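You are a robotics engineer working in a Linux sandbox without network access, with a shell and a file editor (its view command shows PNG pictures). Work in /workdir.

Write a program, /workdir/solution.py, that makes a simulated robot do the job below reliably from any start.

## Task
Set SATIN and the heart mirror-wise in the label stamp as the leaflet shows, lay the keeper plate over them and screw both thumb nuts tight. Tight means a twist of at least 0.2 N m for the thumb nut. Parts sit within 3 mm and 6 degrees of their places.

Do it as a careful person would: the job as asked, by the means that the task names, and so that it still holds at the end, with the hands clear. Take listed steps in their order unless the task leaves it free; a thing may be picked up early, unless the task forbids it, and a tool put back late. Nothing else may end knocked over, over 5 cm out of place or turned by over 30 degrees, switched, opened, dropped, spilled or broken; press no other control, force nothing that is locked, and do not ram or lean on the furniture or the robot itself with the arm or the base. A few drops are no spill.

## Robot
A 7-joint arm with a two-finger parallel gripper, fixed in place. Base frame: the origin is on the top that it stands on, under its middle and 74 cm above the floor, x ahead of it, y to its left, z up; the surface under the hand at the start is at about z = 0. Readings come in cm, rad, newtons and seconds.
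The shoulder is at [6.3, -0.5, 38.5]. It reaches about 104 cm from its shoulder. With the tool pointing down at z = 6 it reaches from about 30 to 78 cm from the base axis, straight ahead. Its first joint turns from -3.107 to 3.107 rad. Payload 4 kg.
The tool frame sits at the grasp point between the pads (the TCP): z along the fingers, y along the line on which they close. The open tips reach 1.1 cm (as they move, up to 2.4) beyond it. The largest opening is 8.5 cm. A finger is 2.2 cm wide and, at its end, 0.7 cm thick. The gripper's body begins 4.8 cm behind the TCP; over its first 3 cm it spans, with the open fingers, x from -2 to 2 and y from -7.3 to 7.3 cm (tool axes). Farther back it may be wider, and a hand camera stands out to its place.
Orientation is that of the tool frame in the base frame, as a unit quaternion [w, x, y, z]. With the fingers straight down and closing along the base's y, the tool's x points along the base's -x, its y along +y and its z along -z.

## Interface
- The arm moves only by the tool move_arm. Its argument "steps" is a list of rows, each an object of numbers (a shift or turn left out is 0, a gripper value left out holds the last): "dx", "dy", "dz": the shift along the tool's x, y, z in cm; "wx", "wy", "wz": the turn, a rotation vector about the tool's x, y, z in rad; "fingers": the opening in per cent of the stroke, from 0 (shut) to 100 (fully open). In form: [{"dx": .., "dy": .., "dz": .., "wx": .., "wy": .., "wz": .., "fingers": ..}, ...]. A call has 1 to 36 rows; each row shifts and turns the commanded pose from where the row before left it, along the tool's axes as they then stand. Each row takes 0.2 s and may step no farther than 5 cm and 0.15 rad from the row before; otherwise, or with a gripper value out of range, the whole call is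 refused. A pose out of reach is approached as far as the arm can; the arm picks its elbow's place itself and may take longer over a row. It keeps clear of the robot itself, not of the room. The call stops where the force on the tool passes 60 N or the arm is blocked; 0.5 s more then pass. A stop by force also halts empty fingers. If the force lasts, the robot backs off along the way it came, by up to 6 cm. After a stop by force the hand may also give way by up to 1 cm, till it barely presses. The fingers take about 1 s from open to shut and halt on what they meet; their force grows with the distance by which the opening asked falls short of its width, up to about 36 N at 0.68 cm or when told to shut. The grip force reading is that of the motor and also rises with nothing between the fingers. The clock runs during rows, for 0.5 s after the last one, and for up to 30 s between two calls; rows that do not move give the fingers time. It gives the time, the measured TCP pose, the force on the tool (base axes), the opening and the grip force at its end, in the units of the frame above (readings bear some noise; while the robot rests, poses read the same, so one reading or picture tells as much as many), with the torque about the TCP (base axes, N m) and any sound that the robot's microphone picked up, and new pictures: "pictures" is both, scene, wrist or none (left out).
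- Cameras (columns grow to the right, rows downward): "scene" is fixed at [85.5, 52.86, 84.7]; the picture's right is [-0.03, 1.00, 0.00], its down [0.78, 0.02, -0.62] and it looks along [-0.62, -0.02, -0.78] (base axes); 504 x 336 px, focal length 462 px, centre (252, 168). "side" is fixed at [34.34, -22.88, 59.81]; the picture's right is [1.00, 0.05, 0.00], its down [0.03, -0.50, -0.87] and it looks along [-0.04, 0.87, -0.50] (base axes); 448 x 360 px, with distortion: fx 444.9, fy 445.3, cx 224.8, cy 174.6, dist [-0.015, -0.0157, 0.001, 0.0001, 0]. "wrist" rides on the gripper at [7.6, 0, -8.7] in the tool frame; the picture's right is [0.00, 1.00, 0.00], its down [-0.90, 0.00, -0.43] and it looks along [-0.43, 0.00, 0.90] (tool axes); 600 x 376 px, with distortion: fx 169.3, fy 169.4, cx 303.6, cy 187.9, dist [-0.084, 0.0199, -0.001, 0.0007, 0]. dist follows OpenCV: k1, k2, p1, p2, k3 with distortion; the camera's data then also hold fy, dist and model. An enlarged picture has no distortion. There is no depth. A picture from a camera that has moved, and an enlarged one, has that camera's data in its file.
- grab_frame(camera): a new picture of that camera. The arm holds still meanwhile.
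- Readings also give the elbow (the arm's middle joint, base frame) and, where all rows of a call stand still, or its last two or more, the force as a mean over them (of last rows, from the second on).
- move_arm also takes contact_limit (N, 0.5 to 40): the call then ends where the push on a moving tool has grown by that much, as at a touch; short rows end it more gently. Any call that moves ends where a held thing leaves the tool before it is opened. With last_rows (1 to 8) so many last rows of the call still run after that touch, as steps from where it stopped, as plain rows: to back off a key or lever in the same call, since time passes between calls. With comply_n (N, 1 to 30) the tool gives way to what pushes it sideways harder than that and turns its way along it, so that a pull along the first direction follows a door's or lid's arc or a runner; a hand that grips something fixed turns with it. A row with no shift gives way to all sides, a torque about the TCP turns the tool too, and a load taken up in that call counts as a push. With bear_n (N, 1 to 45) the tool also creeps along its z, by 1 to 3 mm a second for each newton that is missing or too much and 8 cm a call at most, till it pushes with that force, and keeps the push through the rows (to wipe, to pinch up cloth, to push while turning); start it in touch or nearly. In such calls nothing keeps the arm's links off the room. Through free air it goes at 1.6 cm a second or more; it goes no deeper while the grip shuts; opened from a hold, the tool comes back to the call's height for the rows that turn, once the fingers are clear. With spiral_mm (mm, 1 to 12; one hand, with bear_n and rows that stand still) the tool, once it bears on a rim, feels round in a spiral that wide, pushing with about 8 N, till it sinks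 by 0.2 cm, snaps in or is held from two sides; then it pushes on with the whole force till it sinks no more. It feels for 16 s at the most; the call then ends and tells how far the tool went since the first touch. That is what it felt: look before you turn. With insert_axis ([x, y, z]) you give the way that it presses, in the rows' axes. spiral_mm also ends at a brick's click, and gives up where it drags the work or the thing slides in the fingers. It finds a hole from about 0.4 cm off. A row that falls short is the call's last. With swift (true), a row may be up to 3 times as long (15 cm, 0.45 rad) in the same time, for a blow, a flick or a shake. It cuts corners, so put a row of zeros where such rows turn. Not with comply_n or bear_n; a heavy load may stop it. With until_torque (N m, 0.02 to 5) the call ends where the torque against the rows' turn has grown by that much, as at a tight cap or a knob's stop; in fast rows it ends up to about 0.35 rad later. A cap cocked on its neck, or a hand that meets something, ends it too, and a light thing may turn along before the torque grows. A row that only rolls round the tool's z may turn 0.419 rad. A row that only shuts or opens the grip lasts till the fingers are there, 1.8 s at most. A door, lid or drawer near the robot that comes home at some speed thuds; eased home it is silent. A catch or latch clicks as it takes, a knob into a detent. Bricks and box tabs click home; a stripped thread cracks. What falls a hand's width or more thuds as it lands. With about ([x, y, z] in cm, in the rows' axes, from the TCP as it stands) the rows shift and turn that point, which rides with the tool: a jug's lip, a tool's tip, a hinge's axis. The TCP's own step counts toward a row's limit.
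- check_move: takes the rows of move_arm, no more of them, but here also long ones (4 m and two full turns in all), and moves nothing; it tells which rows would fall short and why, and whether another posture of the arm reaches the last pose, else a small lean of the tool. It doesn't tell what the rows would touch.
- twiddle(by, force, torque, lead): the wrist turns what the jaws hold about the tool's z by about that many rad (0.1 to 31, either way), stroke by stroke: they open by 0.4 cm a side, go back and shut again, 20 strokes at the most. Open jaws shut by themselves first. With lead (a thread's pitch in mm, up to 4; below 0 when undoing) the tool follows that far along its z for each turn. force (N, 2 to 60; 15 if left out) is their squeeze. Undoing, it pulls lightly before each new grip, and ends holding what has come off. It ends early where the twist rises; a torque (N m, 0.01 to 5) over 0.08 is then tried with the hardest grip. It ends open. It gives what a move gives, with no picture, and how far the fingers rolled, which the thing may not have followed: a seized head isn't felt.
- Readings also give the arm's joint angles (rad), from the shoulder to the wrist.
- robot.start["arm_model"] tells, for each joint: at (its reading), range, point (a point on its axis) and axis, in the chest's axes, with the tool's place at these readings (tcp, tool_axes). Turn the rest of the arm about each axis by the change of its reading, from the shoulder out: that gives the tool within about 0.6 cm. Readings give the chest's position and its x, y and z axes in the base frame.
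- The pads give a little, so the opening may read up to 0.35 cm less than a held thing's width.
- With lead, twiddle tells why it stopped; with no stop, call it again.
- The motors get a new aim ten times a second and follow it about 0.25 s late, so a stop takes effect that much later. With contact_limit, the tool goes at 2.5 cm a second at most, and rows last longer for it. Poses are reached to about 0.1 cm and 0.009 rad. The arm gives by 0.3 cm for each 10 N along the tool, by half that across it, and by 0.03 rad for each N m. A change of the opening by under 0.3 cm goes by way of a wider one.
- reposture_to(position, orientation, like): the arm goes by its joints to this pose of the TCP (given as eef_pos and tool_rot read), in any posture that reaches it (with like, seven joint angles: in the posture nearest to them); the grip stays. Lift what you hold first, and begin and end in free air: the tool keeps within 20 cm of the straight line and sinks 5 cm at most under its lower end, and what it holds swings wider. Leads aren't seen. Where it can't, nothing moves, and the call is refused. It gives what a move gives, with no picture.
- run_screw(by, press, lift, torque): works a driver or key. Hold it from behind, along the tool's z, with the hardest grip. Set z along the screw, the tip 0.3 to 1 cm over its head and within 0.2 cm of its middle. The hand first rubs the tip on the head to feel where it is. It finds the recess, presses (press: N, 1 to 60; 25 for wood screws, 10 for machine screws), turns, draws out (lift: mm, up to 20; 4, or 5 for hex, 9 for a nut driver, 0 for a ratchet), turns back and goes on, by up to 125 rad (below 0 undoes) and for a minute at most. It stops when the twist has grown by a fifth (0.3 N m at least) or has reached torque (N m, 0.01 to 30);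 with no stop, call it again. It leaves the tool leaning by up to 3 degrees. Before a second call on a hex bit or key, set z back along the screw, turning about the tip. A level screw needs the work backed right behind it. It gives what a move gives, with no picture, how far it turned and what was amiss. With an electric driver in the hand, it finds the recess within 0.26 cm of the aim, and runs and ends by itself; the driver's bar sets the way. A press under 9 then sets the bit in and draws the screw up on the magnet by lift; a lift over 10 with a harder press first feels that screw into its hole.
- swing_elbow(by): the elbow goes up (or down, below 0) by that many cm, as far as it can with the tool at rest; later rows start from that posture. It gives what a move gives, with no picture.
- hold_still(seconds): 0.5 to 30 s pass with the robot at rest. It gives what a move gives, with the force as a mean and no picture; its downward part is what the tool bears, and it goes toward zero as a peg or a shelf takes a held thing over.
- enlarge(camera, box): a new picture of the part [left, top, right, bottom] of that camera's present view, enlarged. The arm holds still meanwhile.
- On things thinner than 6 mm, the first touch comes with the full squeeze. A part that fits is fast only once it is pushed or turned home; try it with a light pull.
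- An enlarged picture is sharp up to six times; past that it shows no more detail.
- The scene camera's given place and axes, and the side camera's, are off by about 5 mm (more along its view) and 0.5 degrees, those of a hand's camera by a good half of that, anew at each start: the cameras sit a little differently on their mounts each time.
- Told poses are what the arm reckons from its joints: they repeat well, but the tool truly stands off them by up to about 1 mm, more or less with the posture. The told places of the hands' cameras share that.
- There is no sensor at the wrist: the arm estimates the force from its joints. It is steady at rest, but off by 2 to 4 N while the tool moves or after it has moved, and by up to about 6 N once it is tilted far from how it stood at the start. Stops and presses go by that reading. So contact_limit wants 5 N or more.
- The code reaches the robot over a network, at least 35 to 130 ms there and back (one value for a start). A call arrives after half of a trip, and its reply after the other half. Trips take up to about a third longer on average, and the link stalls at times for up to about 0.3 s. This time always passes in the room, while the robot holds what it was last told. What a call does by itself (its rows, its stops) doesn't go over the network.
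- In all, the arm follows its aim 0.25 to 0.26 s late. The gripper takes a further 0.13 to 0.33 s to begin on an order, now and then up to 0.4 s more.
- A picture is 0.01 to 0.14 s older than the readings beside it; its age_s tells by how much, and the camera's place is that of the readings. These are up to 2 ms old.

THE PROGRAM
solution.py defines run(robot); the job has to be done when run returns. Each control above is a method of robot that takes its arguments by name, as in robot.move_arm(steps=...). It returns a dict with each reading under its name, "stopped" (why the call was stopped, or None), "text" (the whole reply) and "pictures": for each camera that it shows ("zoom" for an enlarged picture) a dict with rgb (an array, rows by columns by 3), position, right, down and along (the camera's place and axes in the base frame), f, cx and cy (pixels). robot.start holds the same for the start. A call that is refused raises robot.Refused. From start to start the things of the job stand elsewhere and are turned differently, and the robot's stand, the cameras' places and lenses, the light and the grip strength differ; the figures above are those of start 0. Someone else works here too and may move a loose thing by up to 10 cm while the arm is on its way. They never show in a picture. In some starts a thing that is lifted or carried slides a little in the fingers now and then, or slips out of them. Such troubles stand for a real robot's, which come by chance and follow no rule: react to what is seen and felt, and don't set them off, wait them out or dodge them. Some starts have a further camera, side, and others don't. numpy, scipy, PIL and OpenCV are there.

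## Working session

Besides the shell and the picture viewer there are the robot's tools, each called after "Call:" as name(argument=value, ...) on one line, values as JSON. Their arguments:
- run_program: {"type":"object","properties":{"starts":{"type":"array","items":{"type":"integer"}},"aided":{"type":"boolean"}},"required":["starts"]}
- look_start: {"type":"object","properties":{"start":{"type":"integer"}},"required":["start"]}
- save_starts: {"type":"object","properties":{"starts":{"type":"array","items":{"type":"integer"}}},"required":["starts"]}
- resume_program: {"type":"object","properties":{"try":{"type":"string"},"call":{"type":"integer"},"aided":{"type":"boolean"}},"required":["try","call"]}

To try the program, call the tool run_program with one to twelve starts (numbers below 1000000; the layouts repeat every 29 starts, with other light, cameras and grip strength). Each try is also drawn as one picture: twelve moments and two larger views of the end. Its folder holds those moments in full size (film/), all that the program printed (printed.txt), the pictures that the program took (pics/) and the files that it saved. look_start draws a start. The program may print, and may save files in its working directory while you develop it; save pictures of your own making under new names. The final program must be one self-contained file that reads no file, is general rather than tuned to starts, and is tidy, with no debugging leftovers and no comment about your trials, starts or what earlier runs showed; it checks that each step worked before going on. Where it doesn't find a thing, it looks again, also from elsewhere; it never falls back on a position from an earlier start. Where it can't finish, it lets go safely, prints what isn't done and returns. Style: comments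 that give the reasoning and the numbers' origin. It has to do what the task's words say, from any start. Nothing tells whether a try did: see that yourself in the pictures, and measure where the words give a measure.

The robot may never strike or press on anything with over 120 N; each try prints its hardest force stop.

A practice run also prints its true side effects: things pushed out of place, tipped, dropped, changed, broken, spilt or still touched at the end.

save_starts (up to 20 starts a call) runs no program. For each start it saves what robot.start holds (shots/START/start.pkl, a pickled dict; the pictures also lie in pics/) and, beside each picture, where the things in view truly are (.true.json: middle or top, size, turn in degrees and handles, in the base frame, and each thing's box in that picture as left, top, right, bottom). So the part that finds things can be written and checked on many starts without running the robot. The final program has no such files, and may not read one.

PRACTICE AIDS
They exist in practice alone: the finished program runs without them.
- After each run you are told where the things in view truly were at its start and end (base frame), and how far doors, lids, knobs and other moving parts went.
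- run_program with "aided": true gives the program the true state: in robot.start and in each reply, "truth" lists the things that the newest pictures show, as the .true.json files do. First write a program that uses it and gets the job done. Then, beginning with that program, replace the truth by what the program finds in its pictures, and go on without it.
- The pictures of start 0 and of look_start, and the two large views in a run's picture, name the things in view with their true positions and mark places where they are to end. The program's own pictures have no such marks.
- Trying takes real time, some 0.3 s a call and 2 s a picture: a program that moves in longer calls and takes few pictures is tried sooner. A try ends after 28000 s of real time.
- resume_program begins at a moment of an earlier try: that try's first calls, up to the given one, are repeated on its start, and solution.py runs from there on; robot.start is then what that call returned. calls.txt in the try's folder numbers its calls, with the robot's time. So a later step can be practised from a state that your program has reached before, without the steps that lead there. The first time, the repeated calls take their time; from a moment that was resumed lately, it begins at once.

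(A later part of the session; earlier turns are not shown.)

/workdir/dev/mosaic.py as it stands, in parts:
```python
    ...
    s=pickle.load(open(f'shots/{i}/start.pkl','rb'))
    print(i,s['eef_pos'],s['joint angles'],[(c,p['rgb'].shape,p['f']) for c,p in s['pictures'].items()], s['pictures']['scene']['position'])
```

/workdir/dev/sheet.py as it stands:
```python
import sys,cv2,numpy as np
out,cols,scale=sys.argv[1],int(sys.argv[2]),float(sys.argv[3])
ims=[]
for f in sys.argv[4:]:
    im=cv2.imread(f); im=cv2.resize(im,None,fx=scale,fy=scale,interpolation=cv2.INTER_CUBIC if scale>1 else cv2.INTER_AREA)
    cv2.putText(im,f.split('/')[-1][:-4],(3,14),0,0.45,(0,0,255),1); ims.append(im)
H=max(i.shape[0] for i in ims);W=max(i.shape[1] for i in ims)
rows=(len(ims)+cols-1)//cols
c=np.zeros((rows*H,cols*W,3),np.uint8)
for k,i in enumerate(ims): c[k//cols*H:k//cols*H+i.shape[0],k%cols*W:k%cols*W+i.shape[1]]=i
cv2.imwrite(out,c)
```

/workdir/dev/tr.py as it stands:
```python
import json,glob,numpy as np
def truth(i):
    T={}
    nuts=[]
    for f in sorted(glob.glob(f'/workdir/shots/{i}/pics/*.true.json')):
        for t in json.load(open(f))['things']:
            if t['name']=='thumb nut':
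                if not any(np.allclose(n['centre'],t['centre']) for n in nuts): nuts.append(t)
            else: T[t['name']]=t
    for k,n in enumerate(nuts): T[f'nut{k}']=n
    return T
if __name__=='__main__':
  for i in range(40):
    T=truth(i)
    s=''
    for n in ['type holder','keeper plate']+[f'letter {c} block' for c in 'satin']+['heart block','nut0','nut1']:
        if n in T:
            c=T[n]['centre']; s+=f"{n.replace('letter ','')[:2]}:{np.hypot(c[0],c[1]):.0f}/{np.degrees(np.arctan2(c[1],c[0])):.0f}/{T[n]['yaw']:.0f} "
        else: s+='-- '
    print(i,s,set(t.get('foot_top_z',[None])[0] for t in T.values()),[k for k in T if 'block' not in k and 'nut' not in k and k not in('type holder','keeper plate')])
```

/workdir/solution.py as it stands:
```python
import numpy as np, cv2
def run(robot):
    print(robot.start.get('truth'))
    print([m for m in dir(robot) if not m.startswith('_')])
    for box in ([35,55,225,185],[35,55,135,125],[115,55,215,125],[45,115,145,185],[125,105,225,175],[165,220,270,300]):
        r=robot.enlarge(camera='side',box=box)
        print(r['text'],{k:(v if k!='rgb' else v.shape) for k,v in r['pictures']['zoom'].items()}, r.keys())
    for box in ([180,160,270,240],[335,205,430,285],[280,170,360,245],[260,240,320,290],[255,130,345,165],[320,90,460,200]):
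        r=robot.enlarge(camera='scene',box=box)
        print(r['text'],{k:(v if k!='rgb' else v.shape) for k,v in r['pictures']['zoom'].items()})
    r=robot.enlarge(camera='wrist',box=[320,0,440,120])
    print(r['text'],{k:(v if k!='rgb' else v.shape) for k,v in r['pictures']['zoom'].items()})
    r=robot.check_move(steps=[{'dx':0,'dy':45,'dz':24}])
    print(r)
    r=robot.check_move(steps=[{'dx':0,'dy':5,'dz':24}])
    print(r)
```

View /workdir/dev/a.png

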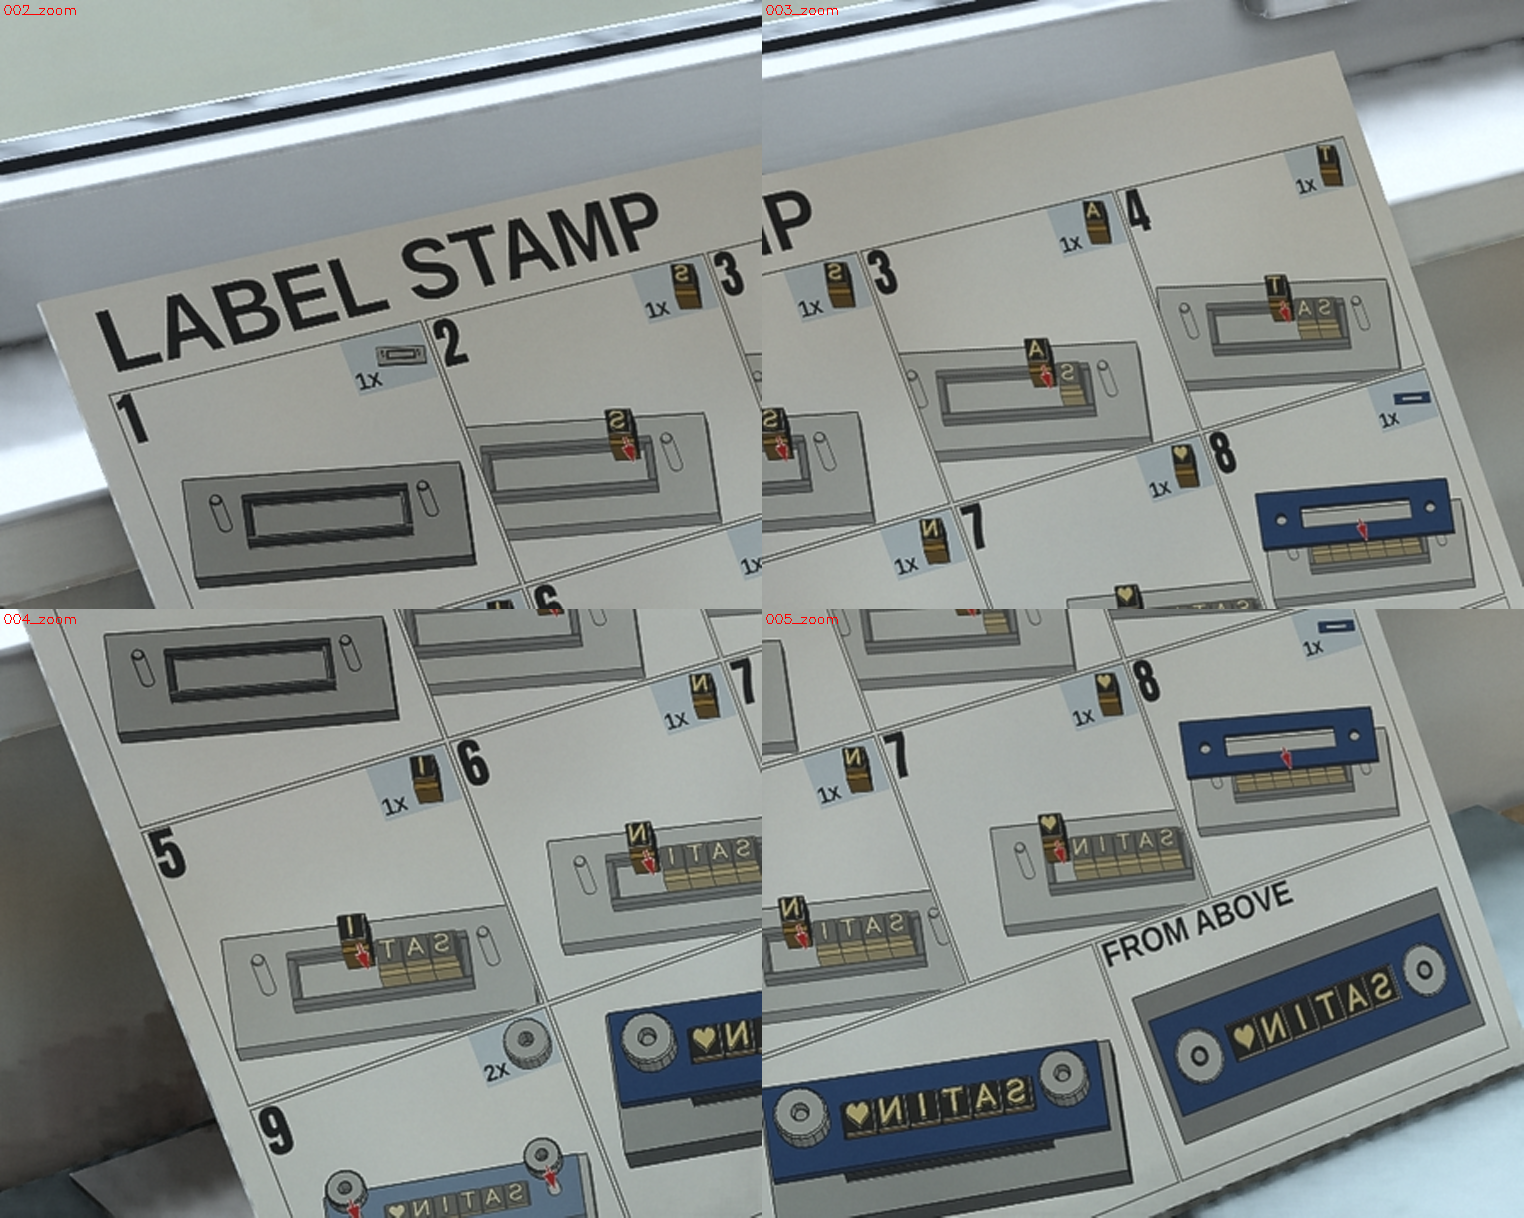

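View /workdir/dev/b.png

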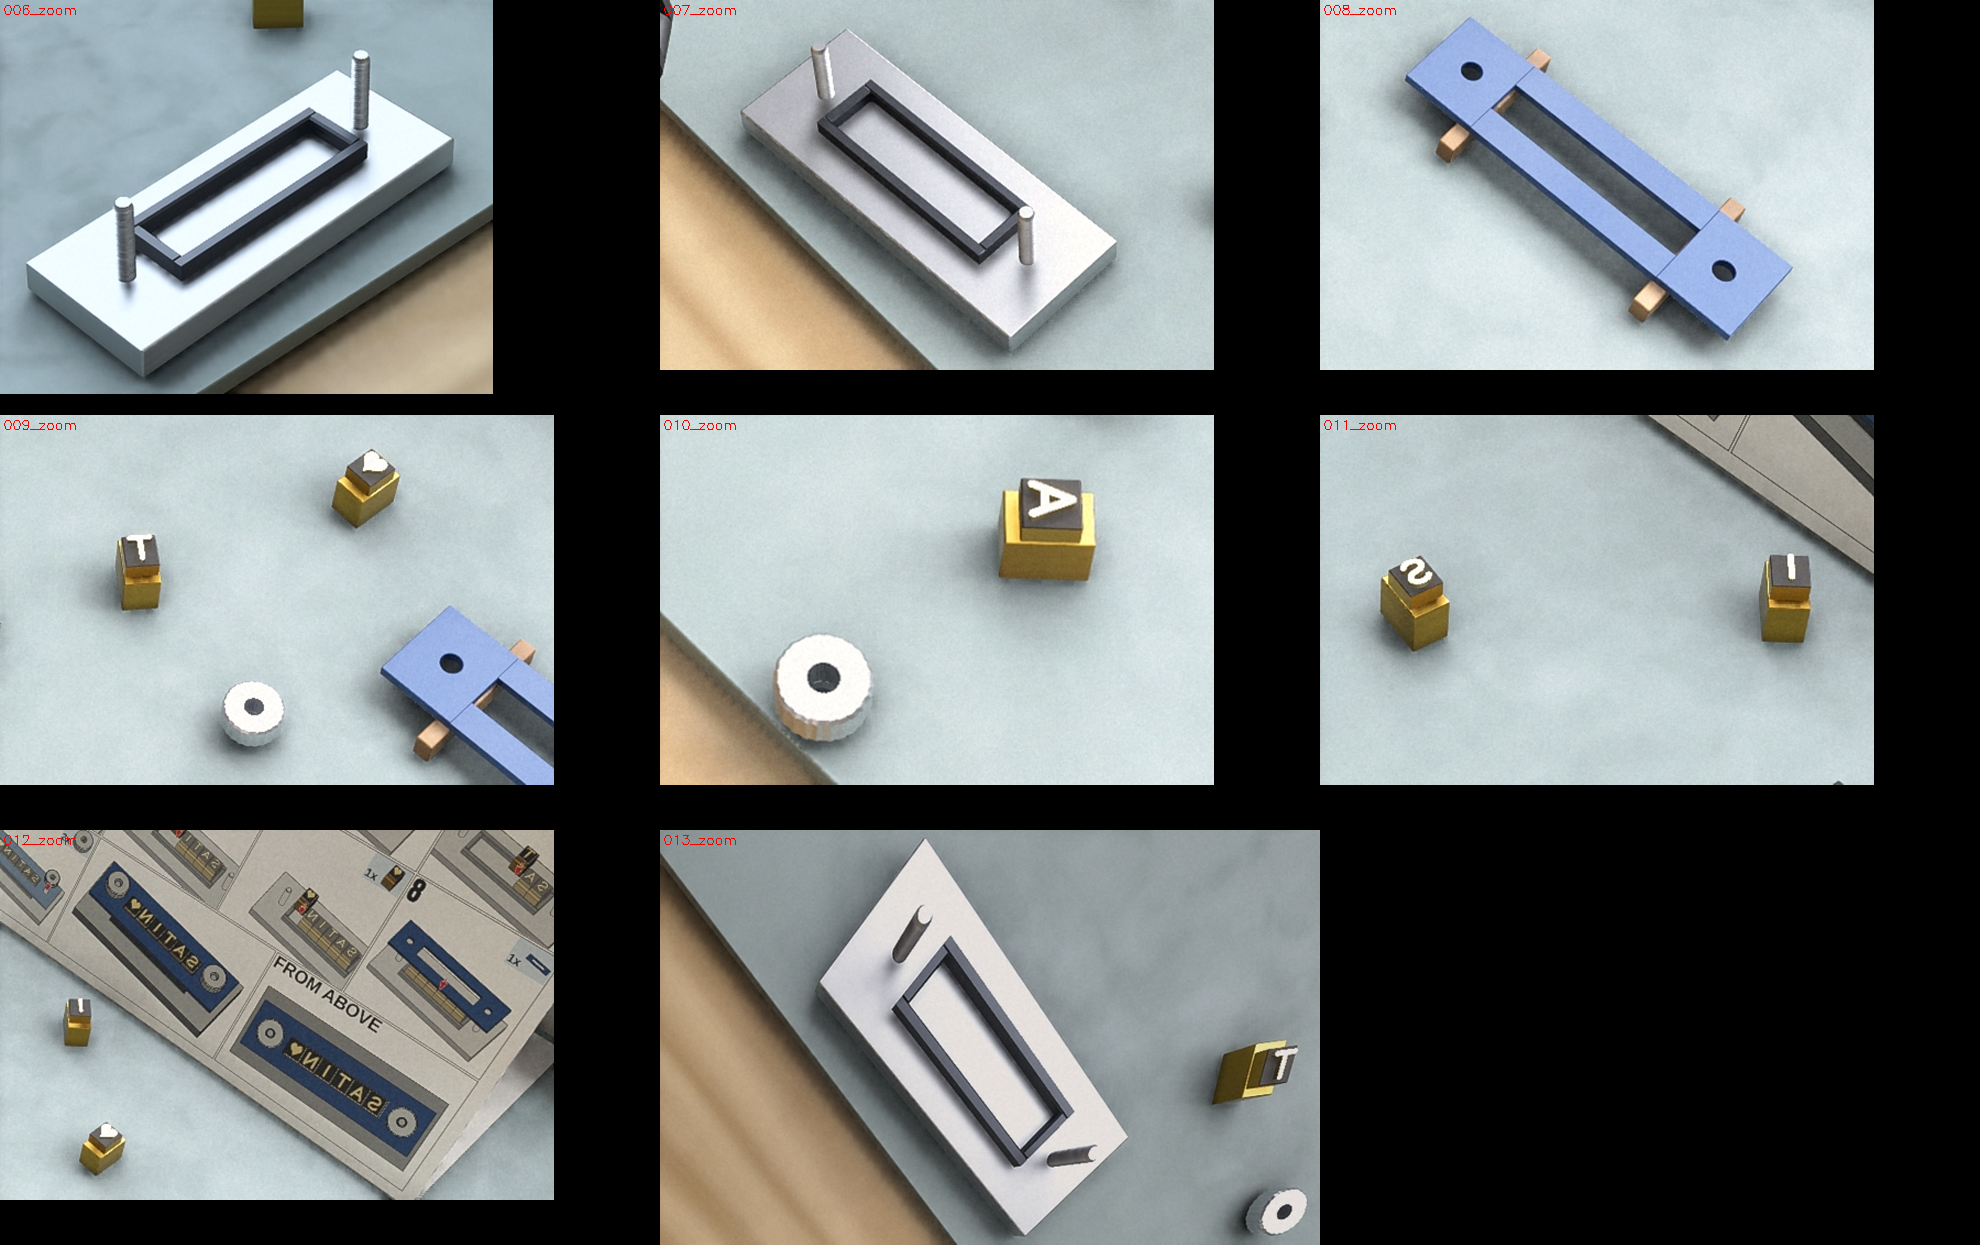

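```bash
cd /workdir; cat > dev/lay.py <<'E'
import sys; sys.path.insert(0,'dev')
from tr import truth
import numpy as np,cv2
ims=[]
for i in range(29):
    T=truth(i)
    if i+29<40: T={**truth(i+29),**T}
    im=np.full((330,300,3),255,np.uint8)
    P=lambda p:(int(30+p[0]*2.4),int(230-p[1]*2.4))
    for k,t in T.items():
        if 'size' not in t or 'yaw' not in t: continue
        a=np.radians(t['yaw']);R=np.array([[np.cos(a),-np.sin(a)],[np.sin(a),np.cos(a)]])
        c=np.array([[1,1],[1,-1],[-1,-1],[-1,1]])*np.array(t['size'][:2])/2@R.T+t['centre'][:2]
        col=(0,140,200) if 'block' in k else (0,0,255) if k.startswith('nut') else (255,0,0) if 'keeper' in k else (0,0,0) if 'holder' in k else (150,150,150)
        cv2.polylines(im,[np.array([P(p) for p in c])],True,col,1)
    cv2.circle(im,P((6,0)),3,(0,0,0),-1);cv2.circle(im,P((6,0)),int(72*2.4),(0,200,0),1);cv2.circle(im,P((6,0)),int(24*2.4),(0,200,0),1)
    cv2.putText(im,str(i),(3,14),0,0.5,(0,0,255),1);cv2.rectangle(im,(0,0),(299,329),(0,0,0))
    ims.append(im)
    its=[(k,np.array(t['centre'][:2])) for k,t in T.items() if 'block' in k or k.startswith('nut')]
    dmin=min(np.linalg.norm(a[1]-b[1]) for a in its for b in its if a is not b)
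    def db(t,p):
        a=np.radians(t['yaw']);q=np.array([[np.cos(a),np.sin(a)],[-np.sin(a),np.cos(a)]])@(p-t['centre'][:2]);return np.linalg.norm(np.maximum(abs(q)-np.array(t['size'][:2])/2,0))
    print(i,'min pair %.1f'%dmin,'holder %.1f keeper %.1f'%(min(db(T['type holder'],p) for k,p in its),min(db(T['keeper plate'],p) for k,p in its)), ('leaf %.1f'%min(db(T['stamp leaflet'],p) for k,p in its),'h-leaf %.1f'%db(T['stamp leaflet'],np.array(T['type holder']['centre'][:2]))) if 'stamp leaflet' in T else '', 'tilt',T['type holder']['tilt'],[(k[:8],t['foot_top_z'][0],t['tilt']) for k,t in T.items() if ('block' in k or k.startswith('nut')) and (t['foot_top_z'][0]!=1.2 or t['tilt'])])
ims.append(ims[0]*0)
cv2.imwrite('dev/a.png',np.vstack([np.hstack(ims[i:i+6]) for i in range(0,30,6)]))
E
python3 dev/lay.py
```

```text
0 min pair 6.3 holder 6.6 keeper 5.7  tilt 0 []
1 min pair 8.3 holder 4.9 keeper 4.1 ('leaf 9.3', 'h-leaf 32.8') tilt 1 []
2 min pair 9.7 holder 5.9 keeper 3.9  tilt 0 []
3 min pair 4.5 holder 7.9 keeper 6.2 ('leaf 6.5', 'h-leaf 36.5') tilt 2 []
4 min pair 5.6 holder 4.1 keeper 4.0 ('leaf 5.6', 'h-leaf 16.4') tilt 0 []
5 min pair 7.2 holder 6.8 keeper 5.2 ('leaf 7.7', 'h-leaf 31.3') tilt 0 [('letter t', 0.0, 80)]
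6 min pair 11.4 holder 7.6 keeper 11.2 ('leaf 8.7', 'h-leaf 20.8') tilt 0 []
7 min pair 6.3 holder 6.7 keeper 5.8 ('leaf 9.1', 'h-leaf 14.0') tilt 0 []
8 min pair 7.4 holder 3.3 keeper 7.3 ('leaf 7.4', 'h-leaf 31.5') tilt 0 []
9 min pair 5.3 holder 8.4 keeper 7.7  tilt 0 []
10 min pair 5.4 holder 5.2 keeper 11.3 ('leaf 5.6', 'h-leaf 26.0') tilt 0 [('letter a', -0.1, 58)]
11 min pair 5.9 holder 7.0 keeper 5.7  tilt 0 []
12 min pair 7.4 holder 9.9 keeper 10.3  tilt 0 []
13 min pair 8.6 holder 9.8 keeper 3.9  tilt 0 [('heart bl', 0.0, 66)]
14 min pair 5.2 holder 8.8 keeper 7.4 ('leaf 5.9', 'h-leaf 34.3') tilt 0 []
15 min pair 6.2 holder 3.3 keeper 4.7  tilt 0 []
16 min pair 6.3 holder 4.3 keeper 4.5  tilt 0 []
17 min pair 6.9 holder 4.9 keeper 6.1 ('leaf 8.0', 'h-leaf 34.9') tilt 0 []
18 min pair 4.4 holder 10.6 keeper 12.1  tilt 0 [('heart bl', 0.0, 68)]
19 min pair 4.9 holder 4.6 keeper 15.0 ('leaf 5.2', 'h-leaf 24.1') tilt 0 []
20 min pair 5.9 holder 4.8 keeper 3.2 ('leaf 4.1', 'h-leaf 21.6') tilt 0 []
21 min pair 3.6 holder 5.8 keeper 5.5 ('leaf 5.5', 'h-leaf 34.9') tilt 0 []
22 min pair 6.7 holder 6.2 keeper 7.3  tilt 0 []
23 min pair 6.4 holder 6.1 keeper 8.3  tilt 0 [('heart bl', 0.0, 68)]
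24 min pair 4.5 holder 8.6 keeper 3.8 ('leaf 8.2', 'h-leaf 9.5') tilt 0 []
25 min pair 5.3 holder 8.5 keeper 10.2  tilt 2 [('letter s', 0.0, 70), ('heart bl', 0.0, 71)]
26 min pair 7.6 holder 3.2 keeper 3.3 ('leaf 10.8', 'h-leaf 7.4') tilt 0 []
27 min pair 8.1 holder 3.3 keeper 3.8  tilt 0 []
28 min pair 5.1 holder 4.2 keeper 11.9 ('leaf 10.8', 'h-leaf 19.6') tilt 0 []
```

View /workdir/dev/a.png

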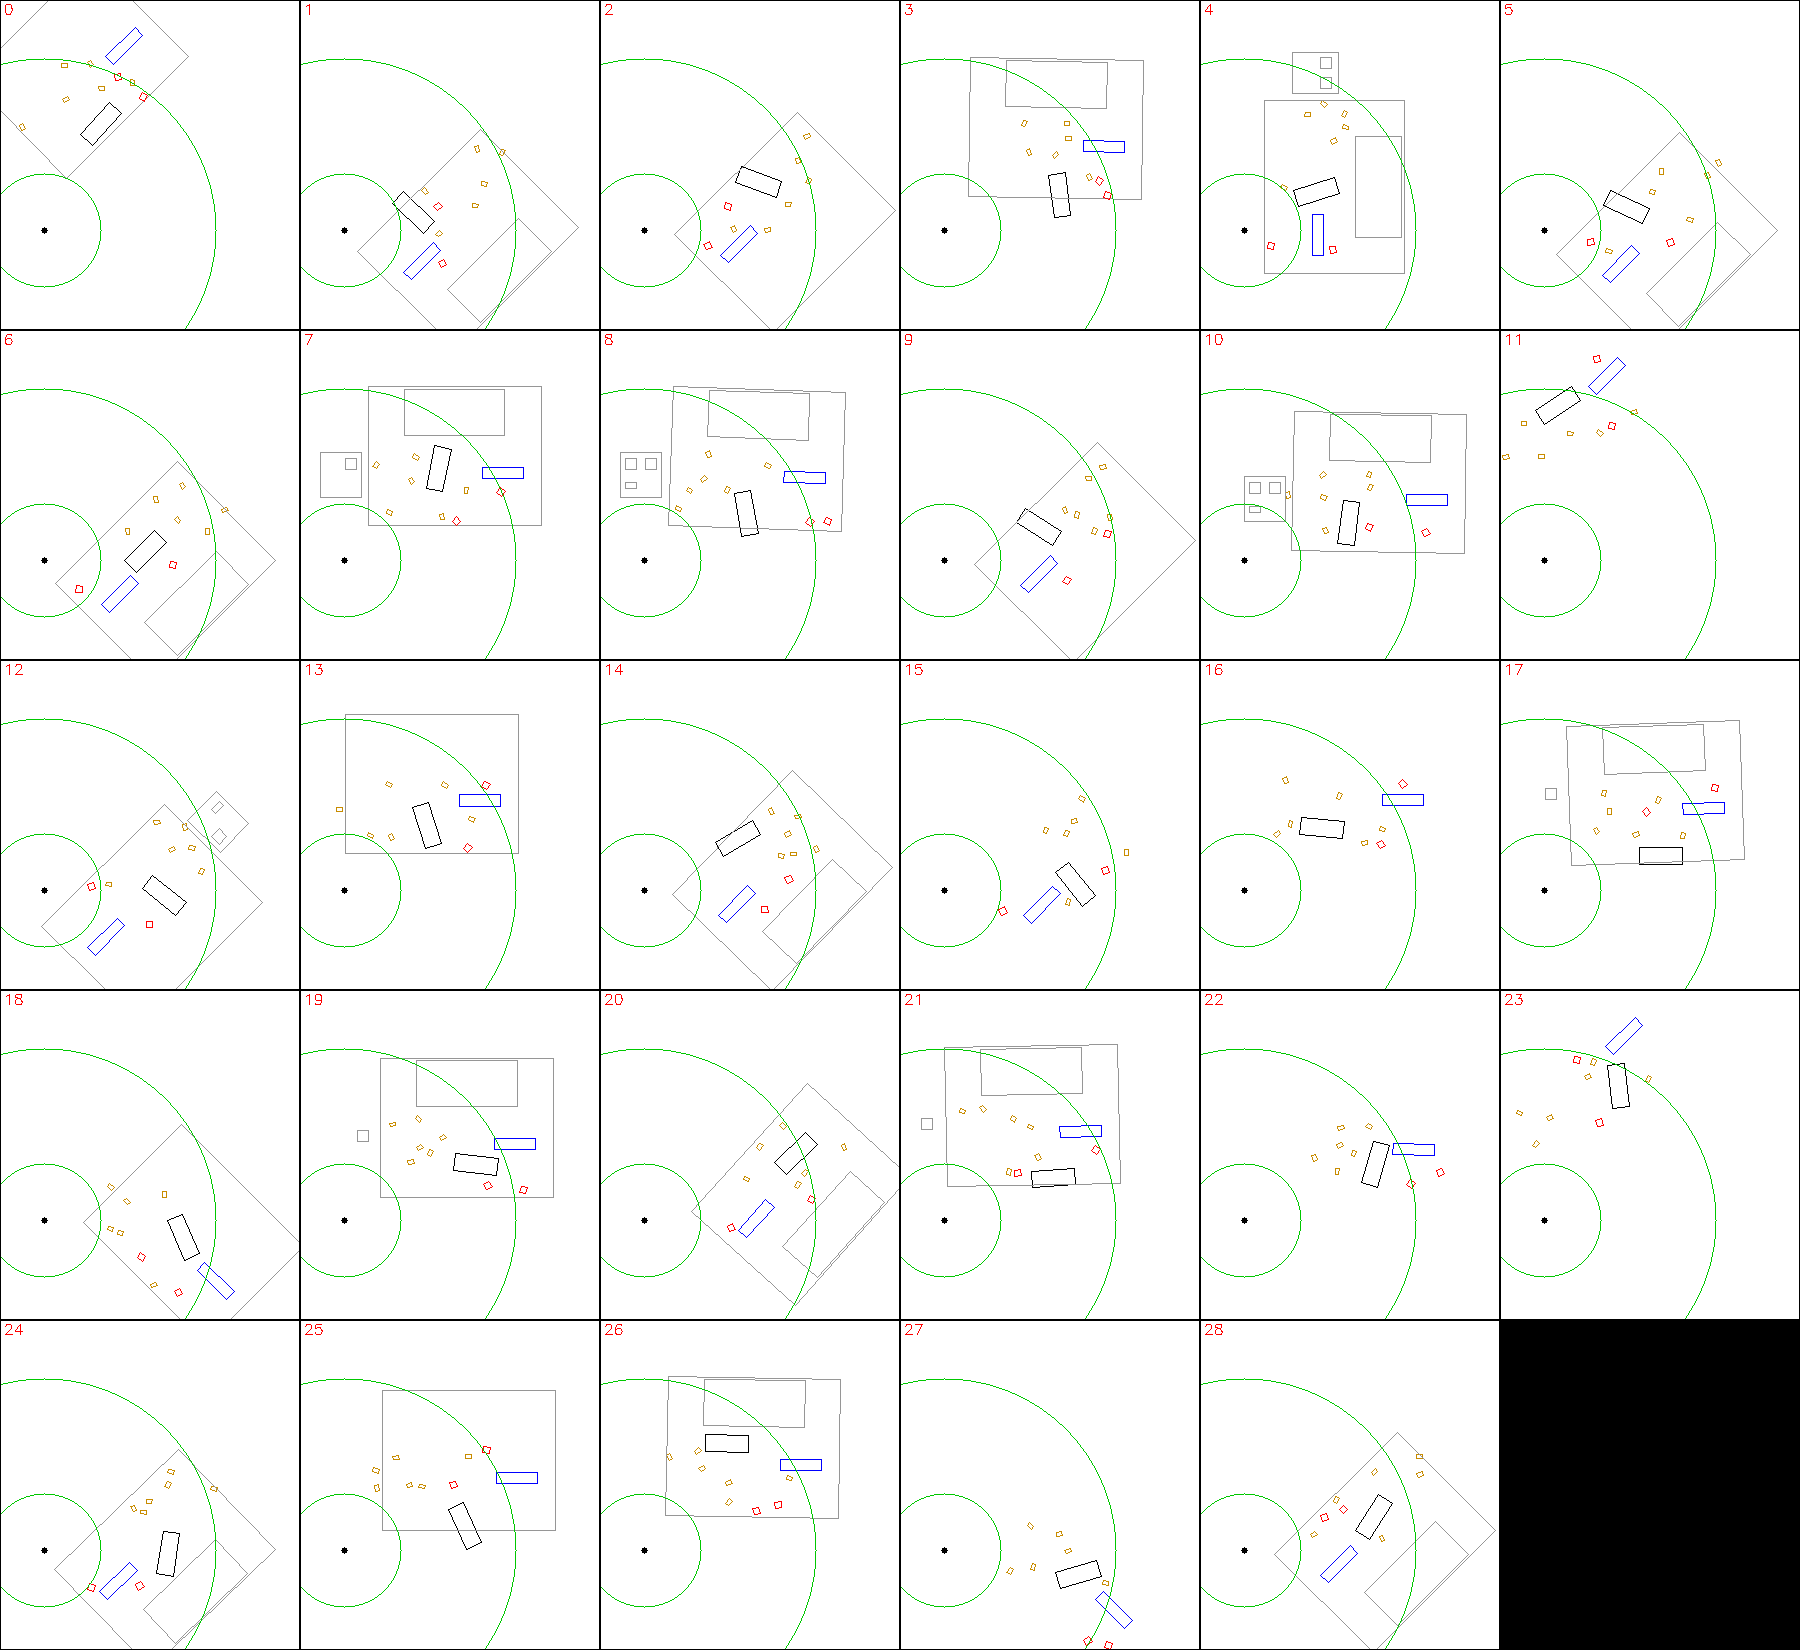

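```bash
cd /workdir; cat > dev/base0.py <<'E'
import numpy as np, cv2, pickle, time
from scipy.spatial.transform import Rotation as Rot
def rotv(v): return Rot.from_rotvec(v).as_matrix()
def logm(R): return Rot.from_matrix(R).as_rotvec()
def qmat(q): return Rot.from_quat([q[1],q[2],q[3],q[0]]).as_matrix()
def matq(R):
    q=Rot.from_matrix(R).as_quat(); return [float(q[3]),float(q[0]),float(q[1]),float(q[2])]
def down(yaw):
    c,s=np.cos(yaw),np.sin(yaw)
    return np.array([[c,s,0],[s,-c,0],[0,0,-1.]])
class Kin:
    def __init__(s,start):
        m=start['arm_model']; C=np.array(start['chest axes']).T; c=np.array(start['chest position'])
        s.q0=np.array(m['at']); s.lo,s.hi=np.array(m['range']).T
        s.P=np.array(m['point'])@C.T+c; s.A=np.array(m['axis'])@C.T; s.A/=np.linalg.norm(s.A,axis=1)[:,None]
        s.p0=C@m['tcp']+c; s.R0=C@np.array(m['tool_axes']).T
    def fk(s,q):
        R=np.eye(3);t=np.zeros(3);P=[];A=[]
        for i in range(7):
            P.append(R@s.P[i]+t);A.append(R@s.A[i])
            E=cv2.Rodrigues(s.A[i]*(q[i]-s.q0[i]))[0]
            t=t+R@(s.P[i]-E@s.P[i]);R=R@E
        return R@s.p0+t,R@s.R0,np.array(P),np.array(A)
    def ik(s,p,R):
        b=np.arctan2(p[1],p[0]-6)
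        best=None
        for j7 in (0,2,-2):
            q=np.array([b,0.7,0,1.3,0,1.1,j7])
            for it in range(60):
                pp,RR,P,A=s.fk(q)
                e=np.r_[p-pp,30*logm(R@RR.T)]
                if np.abs(e).max()<0.01: return q
                J=np.vstack([np.cross(A,pp-P).T,30*A.T]);J[:,2]*=0.1
                d=J.T@np.linalg.solve(J@J.T+4*np.eye(6),e);d[2]*=0.1
                q=np.clip(q+d*min(1,0.4/np.abs(d).max()),s.lo+0.02,s.hi-0.02)
class Arm:
    def __init__(s,robot):
        s.r=robot;s.kin=Kin(robot.start);s.take(robot.start);s.shots=[]
    def take(s,r):
        s.last=r;s.p=np.array(r['eef_pos']);s.R=qmat(r['tool_rot']);s.q=np.array(r['joint angles']);return r
    def move(s,p,R,fingers=None,step=4.,**k):
        p=np.array(p,float);w=logm(s.R.T@R);n=int(max(1,np.ceil(np.linalg.norm(p-s.p)/step),np.ceil(np.linalg.norm(w)/0.14)))
        rows=[]
        for i in range(n):
            d=(s.R@rotv(w*i/n)).T@(p-s.p)/n
            row=dict(zip(['dx','dy','dz','wx','wy','wz'],map(float,np.r_[d,w/n])))
            if fingers is not None: row['fingers']=fingers
            rows.append(row)
        for i in range(0,n,36): s.take(s.r.move_arm(steps=rows[i:i+36],**k))
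        return s.last
    def rep(s,p,R):
        q=s.kin.ik(np.array(p),R)
        return s.take(s.r.reposture_to(position=[float(x) for x in p],orientation=matq(R),like=[float(x) for x in q]))
    def err(s,p,R): return np.round(s.p-p,3),np.round(logm(s.R@R.T),4),np.round(s.q,2),s.last['clock'],s.last['stopped']
    def keep(s,r,cam,tag):
        d=dict(r['pictures'][cam]);d.update(p=s.p,R=s.R,q=s.q,tag=tag,truth=r.get('truth'),width=s.last['grip_width']);s.shots.append(d);return d
    def zoom(s,P,rad,tag):
        c=s.p+s.R@[7.6,0,-8.7];Rc=s.R@np.array([[0,1,0],[-.9027,0,-.4302],[-.4302,0,.9027]]).T
        x=Rc.T@(np.array(P)-c);u=x[:2]/x[2]*169.3+[303.6,187.9];h=max(31.5,rad/x[2]*169.3);w=h*600/376
        box=[int(max(0,u[0]-w)),int(max(0,u[1]-h)),int(min(600,u[0]+w)),int(min(376,u[1]+h))]
        return s.keep(s.r.enlarge(camera='wrist',box=box),'zoom',tag)
    def save(s): pickle.dump(s.shots,open('shots.pkl','wb'))
E
cat > dev/exp.py <<'E'
def run(robot):
    a=Arm(robot);T={t['name']:t for t in robot.start['truth']}
    t0=time.time()
    h=T['type holder'];c=np.array(h['centre']);y=np.radians(h['yaw'])
    b=np.arctan2(c[1],c[0]-6)
    p=np.array([c[0],c[1],14.]);R=down(b)
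    print(a.rep(p,R)['text']);print(a.err(p,R))
    for i in range(3):
        a.take(robot.move_arm(steps=[{'dx':0}]));print('zero',a.err(p,R))
    for i in range(3):
        a.move(p,R);print('corr',a.err(p,R))
    for i in range(5):
        a.take(robot.move_arm(steps=[{'dx':0.03}]));print('small',a.err(p,R))
    for k,yy in enumerate([b,b+1.5,b+2.8,b-1.5,b-2.8]):
        R=down(yy)
        if k==3: a.move(p,down(b))
        a.move(p,R);print('yaw',a.err(p,R));a.move(p,R);print('corr',a.err(p,R))
        a.keep(robot.grab_frame(camera='wrist'),'wrist','holder')
        a.zoom([c[0],c[1],3],9,'holder')
    a.move(p,down(b))
    for f in (100,60,30,0):
        a.take(robot.move_arm(steps=[{'fingers':f}]));print(f,a.last['grip_width'],a.last['grasp_force'],a.last['clock'])
        a.zoom(a.p,3.2 if f>50 else 2,'fingers')
    a.take(robot.move_arm(steps=[{'fingers':100}]))
    for n in ['letter s block','letter n block','letter t block','letter i block','letter a block','heart block']:
        c=np.array(T[n]['centre']);b=np.arctan2(c[1],c[0]-6);R=down(b)@rotv([0,0.44,0])
        p=np.array([c[0],c[1],4.3])+[0,0,17]-R@[7.6,0,-8.7]
        a.move([a.p[0],a.p[1],14],a.R);a.move([p[0],p[1],14],R);a.move(p,R);print(n,a.err(p,R))
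        a.zoom(c,1,n)
    a.save();print(time.time()-t0)
E
cat dev/base0.py dev/exp.py > solution.py
```

```text
(no output)
```

Call:
run_program(starts=[0], aided=true)

```text
start 0: the program ran to its end; ended at 69 s after 67 calls; force stops 0; side effects: none; picture: runs/005_start0/film.png
truly, at the start (base frame, cm): type holder middle [29.6, 44.1, 3.9], turned -132.0 degrees; letter s block middle [14.9, 54.4, 2.7], turned 123.0 degrees; letter a block middle [42.7, 61.3, 2.7], turned -1.0 degrees; letter t block middle [29.9, 59.0, 2.7], turned 96.0 degrees; letter i block middle [14.3, 68.4, 2.7], turned 89.0 degrees; letter n block middle [-3.2, 43.0, 2.7], turned -155.0 degrees; heart block middle [25.2, 69.3, 2.7], turned 41.0 degrees; keeper plate middle [39.3, 76.7, 2.7], turned 45.0 degrees; thumb nut middle [36.8, 63.6, 2.0], turned 99.0 degrees; thumb nut middle [47.2, 55.4, 2.0], turned 60.0 degrees
truly, at the end (base frame, cm): type holder middle [29.6, 44.1, 3.9], turned -132.0 degrees; letter s block middle [14.9, 54.4, 2.7], turned 123.0 degrees; letter a block middle [50.2, 62.0, 2.7], turned 24.0 degrees; letter t block middle [29.9, 59.0, 2.7], turned 96.0 degrees; letter i block middle [14.3, 68.4, 2.7], turned 89.0 degrees; letter n block middle [-3.2, 43.0, 2.7], turned -155.0 degrees; heart block middle [25.2, 69.3, 2.7], turned 41.0 degrees; keeper plate middle [39.3, 76.7, 2.7], turned 45.0 degrees; thumb nut middle [36.8, 63.6, 2.0], turned 99.0 degrees; thumb nut middle [47.2, 55.4, 2.0], turned 60.0 degrees; stamp kit board middle [20.2, 67.5, 1.2], turned 45.0 degrees; stamp leaflet middle [7.2, 80.5, 14.5], turned 45.0 degrees
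 0.0003,  0.0028]), array([ 1.08,  0.78,  0.  ,  1.64,  0.  ,  0.73, -0.  ]), 15.8, None)
yaw (array([-0.02, -0.05,  0.05]), array([0.0017, 0.001 , 0.0028]), array([ 1.08,  0.77, -0.  ,  1.66,  0.  ,  0.72,  0.  ]), 16.6, None)
corr (array([-0.01,  0.02, -0.01]), array([ 0.0003, -0.0045, -0.0061]), array([ 1.08,  0.77,  0.  ,  1.66,  0.  ,  0.71, -0.01]), 17.4, None)
yaw (array([ 0.02, -0.01,  0.01]), array([0.0025, 0.0014, 0.0028]), array([ 0.82,  0.82, -0.42,  1.64,  0.44,  0.77,  1.15]), 20.3, None)
corr (array([-0.01,  0.02, -0.01]), array([-0.0058,  0.0017,  0.0009]), array([ 0.83,  0.83, -0.41,  1.63,  0.43,  0.78,  1.14]), 21.1, None)
yaw (array([-0.01,  0.02,  0.02]), array([-0.0011, -0.0026,  0.0005]), array([ 0.65,  0.92, -0.74,  1.64,  0.76,  0.9 ,  2.19]), 23.8, None)
corr (array([-0.01,  0.03,  0.01]), array([-0.0011, -0.0026, -0.0013]), array([ 0.65,  0.92, -0.74,  1.63,  0.76,  0.89,  2.19]), 24.6, None)
yaw (array([-0.02,  0.04,  0.02]), array([-0.0039,  0.0008,  0.0077]), array([ 1.32,  0.8 ,  0.39,  1.66, -0.4 ,  0.77, -1.16]), 32.0, None)
corr (array([-0.04, -0.06, -0.09]), array([ 0.0059, -0.0013, -0.0048]), array([ 1.32,  0.79,  0.39,  1.67, -0.41,  0.75, -1.16]), 32.8, None)
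yaw (array([0.  , 0.06, 0.07]), array([-0.0002, -0.0028, -0.0031]), array([ 1.51,  0.87,  0.71,  1.67, -0.7 ,  0.87, -2.22]), 35.5, None)
corr (array([ 0.02, -0.04, -0.04]), array([-0.0002, -0.0028, -0.0003]), array([ 1.5 ,  0.87,  0.71,  1.67, -0.7 ,  0.87, -2.22]), 36.2, None)
100 8.51 0.1 41.9
60 5.13 0.1 43.3
30 2.53 0.1 44.8
0 0.0 25.8 46.2
letter s block (array([ 0.042,  0.049, -0.012]), array([ 0.0061, -0.0015, -0.0019]), array([ 1.42,  0.78,  0.02,  2.07,  0.07, -0.16, -0.08]), 51.3, None)
letter n block (array([ 0.007, -0.01 , -0.012]), array([-0.0014, -0.0007, -0.0004]), array([ 1.78,  0.74,  0.  ,  2.42,  0.01, -0.46, -0.  ]), 54.7, None)
letter t block (array([-0.01 ,  0.038,  0.018]), array([ 0.0099, -0.003 , -0.0017]), array([ 1.18,  0.87, -0.01,  1.78,  0.08,  0.04, -0.07]), 58.9, None)
letter i block (array([0.012, 0.047, 0.068]), array([0.0015, 0.0045, 0.0029]), array([ 1.42,  0.94, -0.04,  1.57,  0.1 ,  0.2 , -0.08]), 62.0, None)
letter a block (array([-0.001,  0.01 ,  0.038]), array([-0.0046, -0.0029,  0.0003]), array([ 1.02,  0.97, -0.02,  1.46,  0.06,  0.27, -0.05]), 65.7, None)
heart block (array([-0.013,  0.085,  0.058]), array([0.0022, 0.003 , 0.002 ]), array([ 1.27,  0.98, -0.04,  1.44,  0.1 ,  0.28, -0.08]), 69.1, None)
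88.45529270172119
```

```bash
cd /workdir; head -32 runs/005_start0/printed.txt | sed 's/array//g'; ls runs/005_start0; python3 - <<'E'
import pickle,cv2
S=pickle.load(open('runs/005_start0/shots.pkl','rb'))
for i,s in enumerate(S): cv2.imwrite(f'/tmp/s{i:02d}.png',s['rgb'][:,:,::-1]); print(i,s['tag'],s['f'],s['cx'],s['cy'],s['rgb'].shape)
E
python3 dev/sheet.py dev/a.png 3 1 /tmp/s0[0-3].png /tmp/s09.png /tmp/s1[0-3].png; python3 dev/sheet.py dev/b.png 3 1 /tmp/s1[4-9].png
```

```text
clock: 7.5
eef_pos: [29.61, 44.14, 13.95]
tool_rot: [-0.001, 0.857, 0.515, 0.0]
force: [0.3, -0.7, -1.1]
torque: [0.06, -0.08, -0.08]
grip_width: 8.51
grasp_force: 0.0
joint angles: [1.075, 0.773, -0.002, 1.651, 0.0, 0.717, 0.005]
elbow: [20.51, 25.6, 68.59]
chest position: [-0.01, -0.04, 38.47]
chest axes: [[1.0, 0.0, 0.0], [0.0, 1.0, 0.0], [0.0, 0.0, 1.0]]
(([ 0.01,  0.04, -0.05]), ([0.0017, 0.001 , 0.0028]), ([ 1.08,  0.77, -0.  ,  1.65,  0.  ,  0.72,  0.  ]), 7.5, None)
zero (([ 0.02,  0.04, -0.03]), ([0.0017, 0.001 , 0.0028]), ([ 1.08,  0.77, -0.  ,  1.65,  0.  ,  0.72,  0.  ]), 8.2, None)
zero (([ 0.02,  0.04, -0.03]), ([0.0017, 0.001 , 0.0028]), ([ 1.08,  0.77, -0.  ,  1.65,  0.  ,  0.72,  0.  ]), 9.0, None)
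zero (([ 0.02,  0.04, -0.03]), ([0.0017, 0.001 , 0.0028]), ([ 1.08,  0.77, -0.  ,  1.65,  0.  ,  0.72,  0.  ]), 9.7, None)
corr (([ 0.02, -0.07,  0.08]), ([0.0017, 0.001 , 0.0028]), ([ 1.07,  0.77, -0.  ,  1.66,  0.  ,  0.72,  0.  ]), 10.5, None)
corr (([ 0.03,  0.04, -0.04]), ([ 0.0017,  0.001 , -0.0061]), ([ 1.08,  0.77,  0.  ,  1.65, -0.  ,  0.72, -0.  ]), 11.2, None)
corr (([-0.07,  0.04, -0.03]), ([-0.0072,  0.0003,  0.0028]), ([ 1.08,  0.78,  0.  ,  1.64,  0.  ,  0.73, -0.  ]), 12.0, None)
small (([-0.07,  0.04, -0.04]), ([-0.0072,  0.0003,  0.0028]), ([ 1.08,  0.78,  0.  ,  1.64,  0.  ,  0.73, -0.  ]), 12.8, None)
small (([-0.07,  0.05, -0.04]), ([-0.0072,  0.0003,  0.0028]), ([ 1.08,  0.78,  0.  ,  1.64,  0.  ,  0.73, -0.  ]), 13.5, None)
small (([-0.07,  0.05, -0.04]), ([-0.0072,  0.0003,  0.0028]), ([ 1.08,  0.78,  0.  ,  1.64,  0.  ,  0.73, -0.  ]), 14.3, None)
small (([ 0.04,  0.05, -0.04]), ([-0.0072,  0.0003,  0.0028]), ([1.08, 0.78, 0.  , 1.64, 0.  , 0.73, 0.  ]), 15.0, None)
small (([ 0.02,  0.15, -0.06]), ([-0.0072,  0.0003,  0.0028]), ([ 1.08,  0.78,  0.  ,  1.64,  0.  ,  0.73, -0.  ]), 15.8, None)
yaw (([-0.02, -0.05,  0.05]), ([0.0017, 0.001 , 0.0028]), ([ 1.08,  0.77, -0.  ,  1.66,  0.  ,  0.72,  0.  ]), 16.6, None)
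corr (([-0.01,  0.02, -0.01]), ([ 0.0003, -0.0045, -0.0061]), ([ 1.08,  0.77,  0.  ,  1.66,  0.  ,  0.71, -0.01]), 17.4, None)
yaw (([ 0.02, -0.01,  0.01]), ([0.0025, 0.0014, 0.0028]), ([ 0.82,  0.82, -0.42,  1.64,  0.44,  0.77,  1.15]), 20.3, None)
corr (([-0.01,  0.02, -0.01]), ([-0.0058,  0.0017,  0.0009]), ([ 0.83,  0.83, -0.41,  1.63,  0.43,  0.78,  1.14]), 21.1, None)
yaw (([-0.01,  0.02,  0.02]), ([-0.0011, -0.0026,  0.0005]), ([ 0.65,  0.92, -0.74,  1.64,  0.76,  0.9 ,  2.19]), 23.8, None)
corr (([-0.01,  0.03,  0.01]), ([-0.0011, -0.0026, -0.0013]), ([ 0.65,  0.92, -0.74,  1.63,  0.76,  0.89,  2.19]), 24.6, None)
yaw (([-0.02,  0.04,  0.02]), ([-0.0039,  0.0008,  0.0077]), ([ 1.32,  0.8 ,  0.39,  1.66, -0.4 ,  0.77, -1.16]), 32.0, None)
corr (([-0.04, -0.06, -0.09]), ([ 0.0059, -0.0013, -0.0048]), ([ 1.32,  0.79,  0.39,  1.67, -0.41,  0.75, -1.16]), 32.8, None)
yaw (([0.  , 0.06, 0.07]), ([-0.0002, -0.0028, -0.0031]), ([ 1.51,  0.87,  0.71,  1.67, -0.7 ,  0.87, -2.22]), 35.5, None)
calls.txt
film
film.png
pics
printed.txt
shots.pkl
solution.py
0 holder 169.3 303.6 187.9 (376, 600, 3)
1 holder 415.9 303.5 223.4 (377, 600, 3)
2 holder 169.3 303.6 187.9 (376, 600, 3)
3 holder 415.9 300.8 223.2 (377, 600, 3)
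4 holder 169.3 303.6 187.9 (376, 600, 3)
5 holder 415.9 300.8 223.2 (377, 600, 3)
6 holder 169.3 303.6 187.9 (376, 600, 3)
7 holder 414.1 302.1 223.2 (377, 600, 3)
8 holder 169.3 303.6 187.9 (376, 600, 3)
9 holder 415.9 300.8 223.2 (377, 600, 3)
10 fingers 621.6 302.9 7.0 (377, 600, 3)
11 fingers 621.6 302.9 7.0 (377, 600, 3)
12 fingers 978.8 304.0 -87.5 (377, 600, 3)
13 fingers 978.8 304.0 -87.5 (377, 600, 3)
14 letter s block 994.3 306.8 190.3 (377, 600, 3)
15 letter n block 1002.3 303.5 196.3 (377, 600, 3)
16 letter t block 994.3 300.8 190.3 (377, 600, 3)
17 letter i block 994.3 300.8 190.3 (377, 600, 3)
18 letter a block 1002.3 303.5 196.3 (377, 600, 3)
19 heart block 994.3 300.8 190.3 (377, 600, 3)
```

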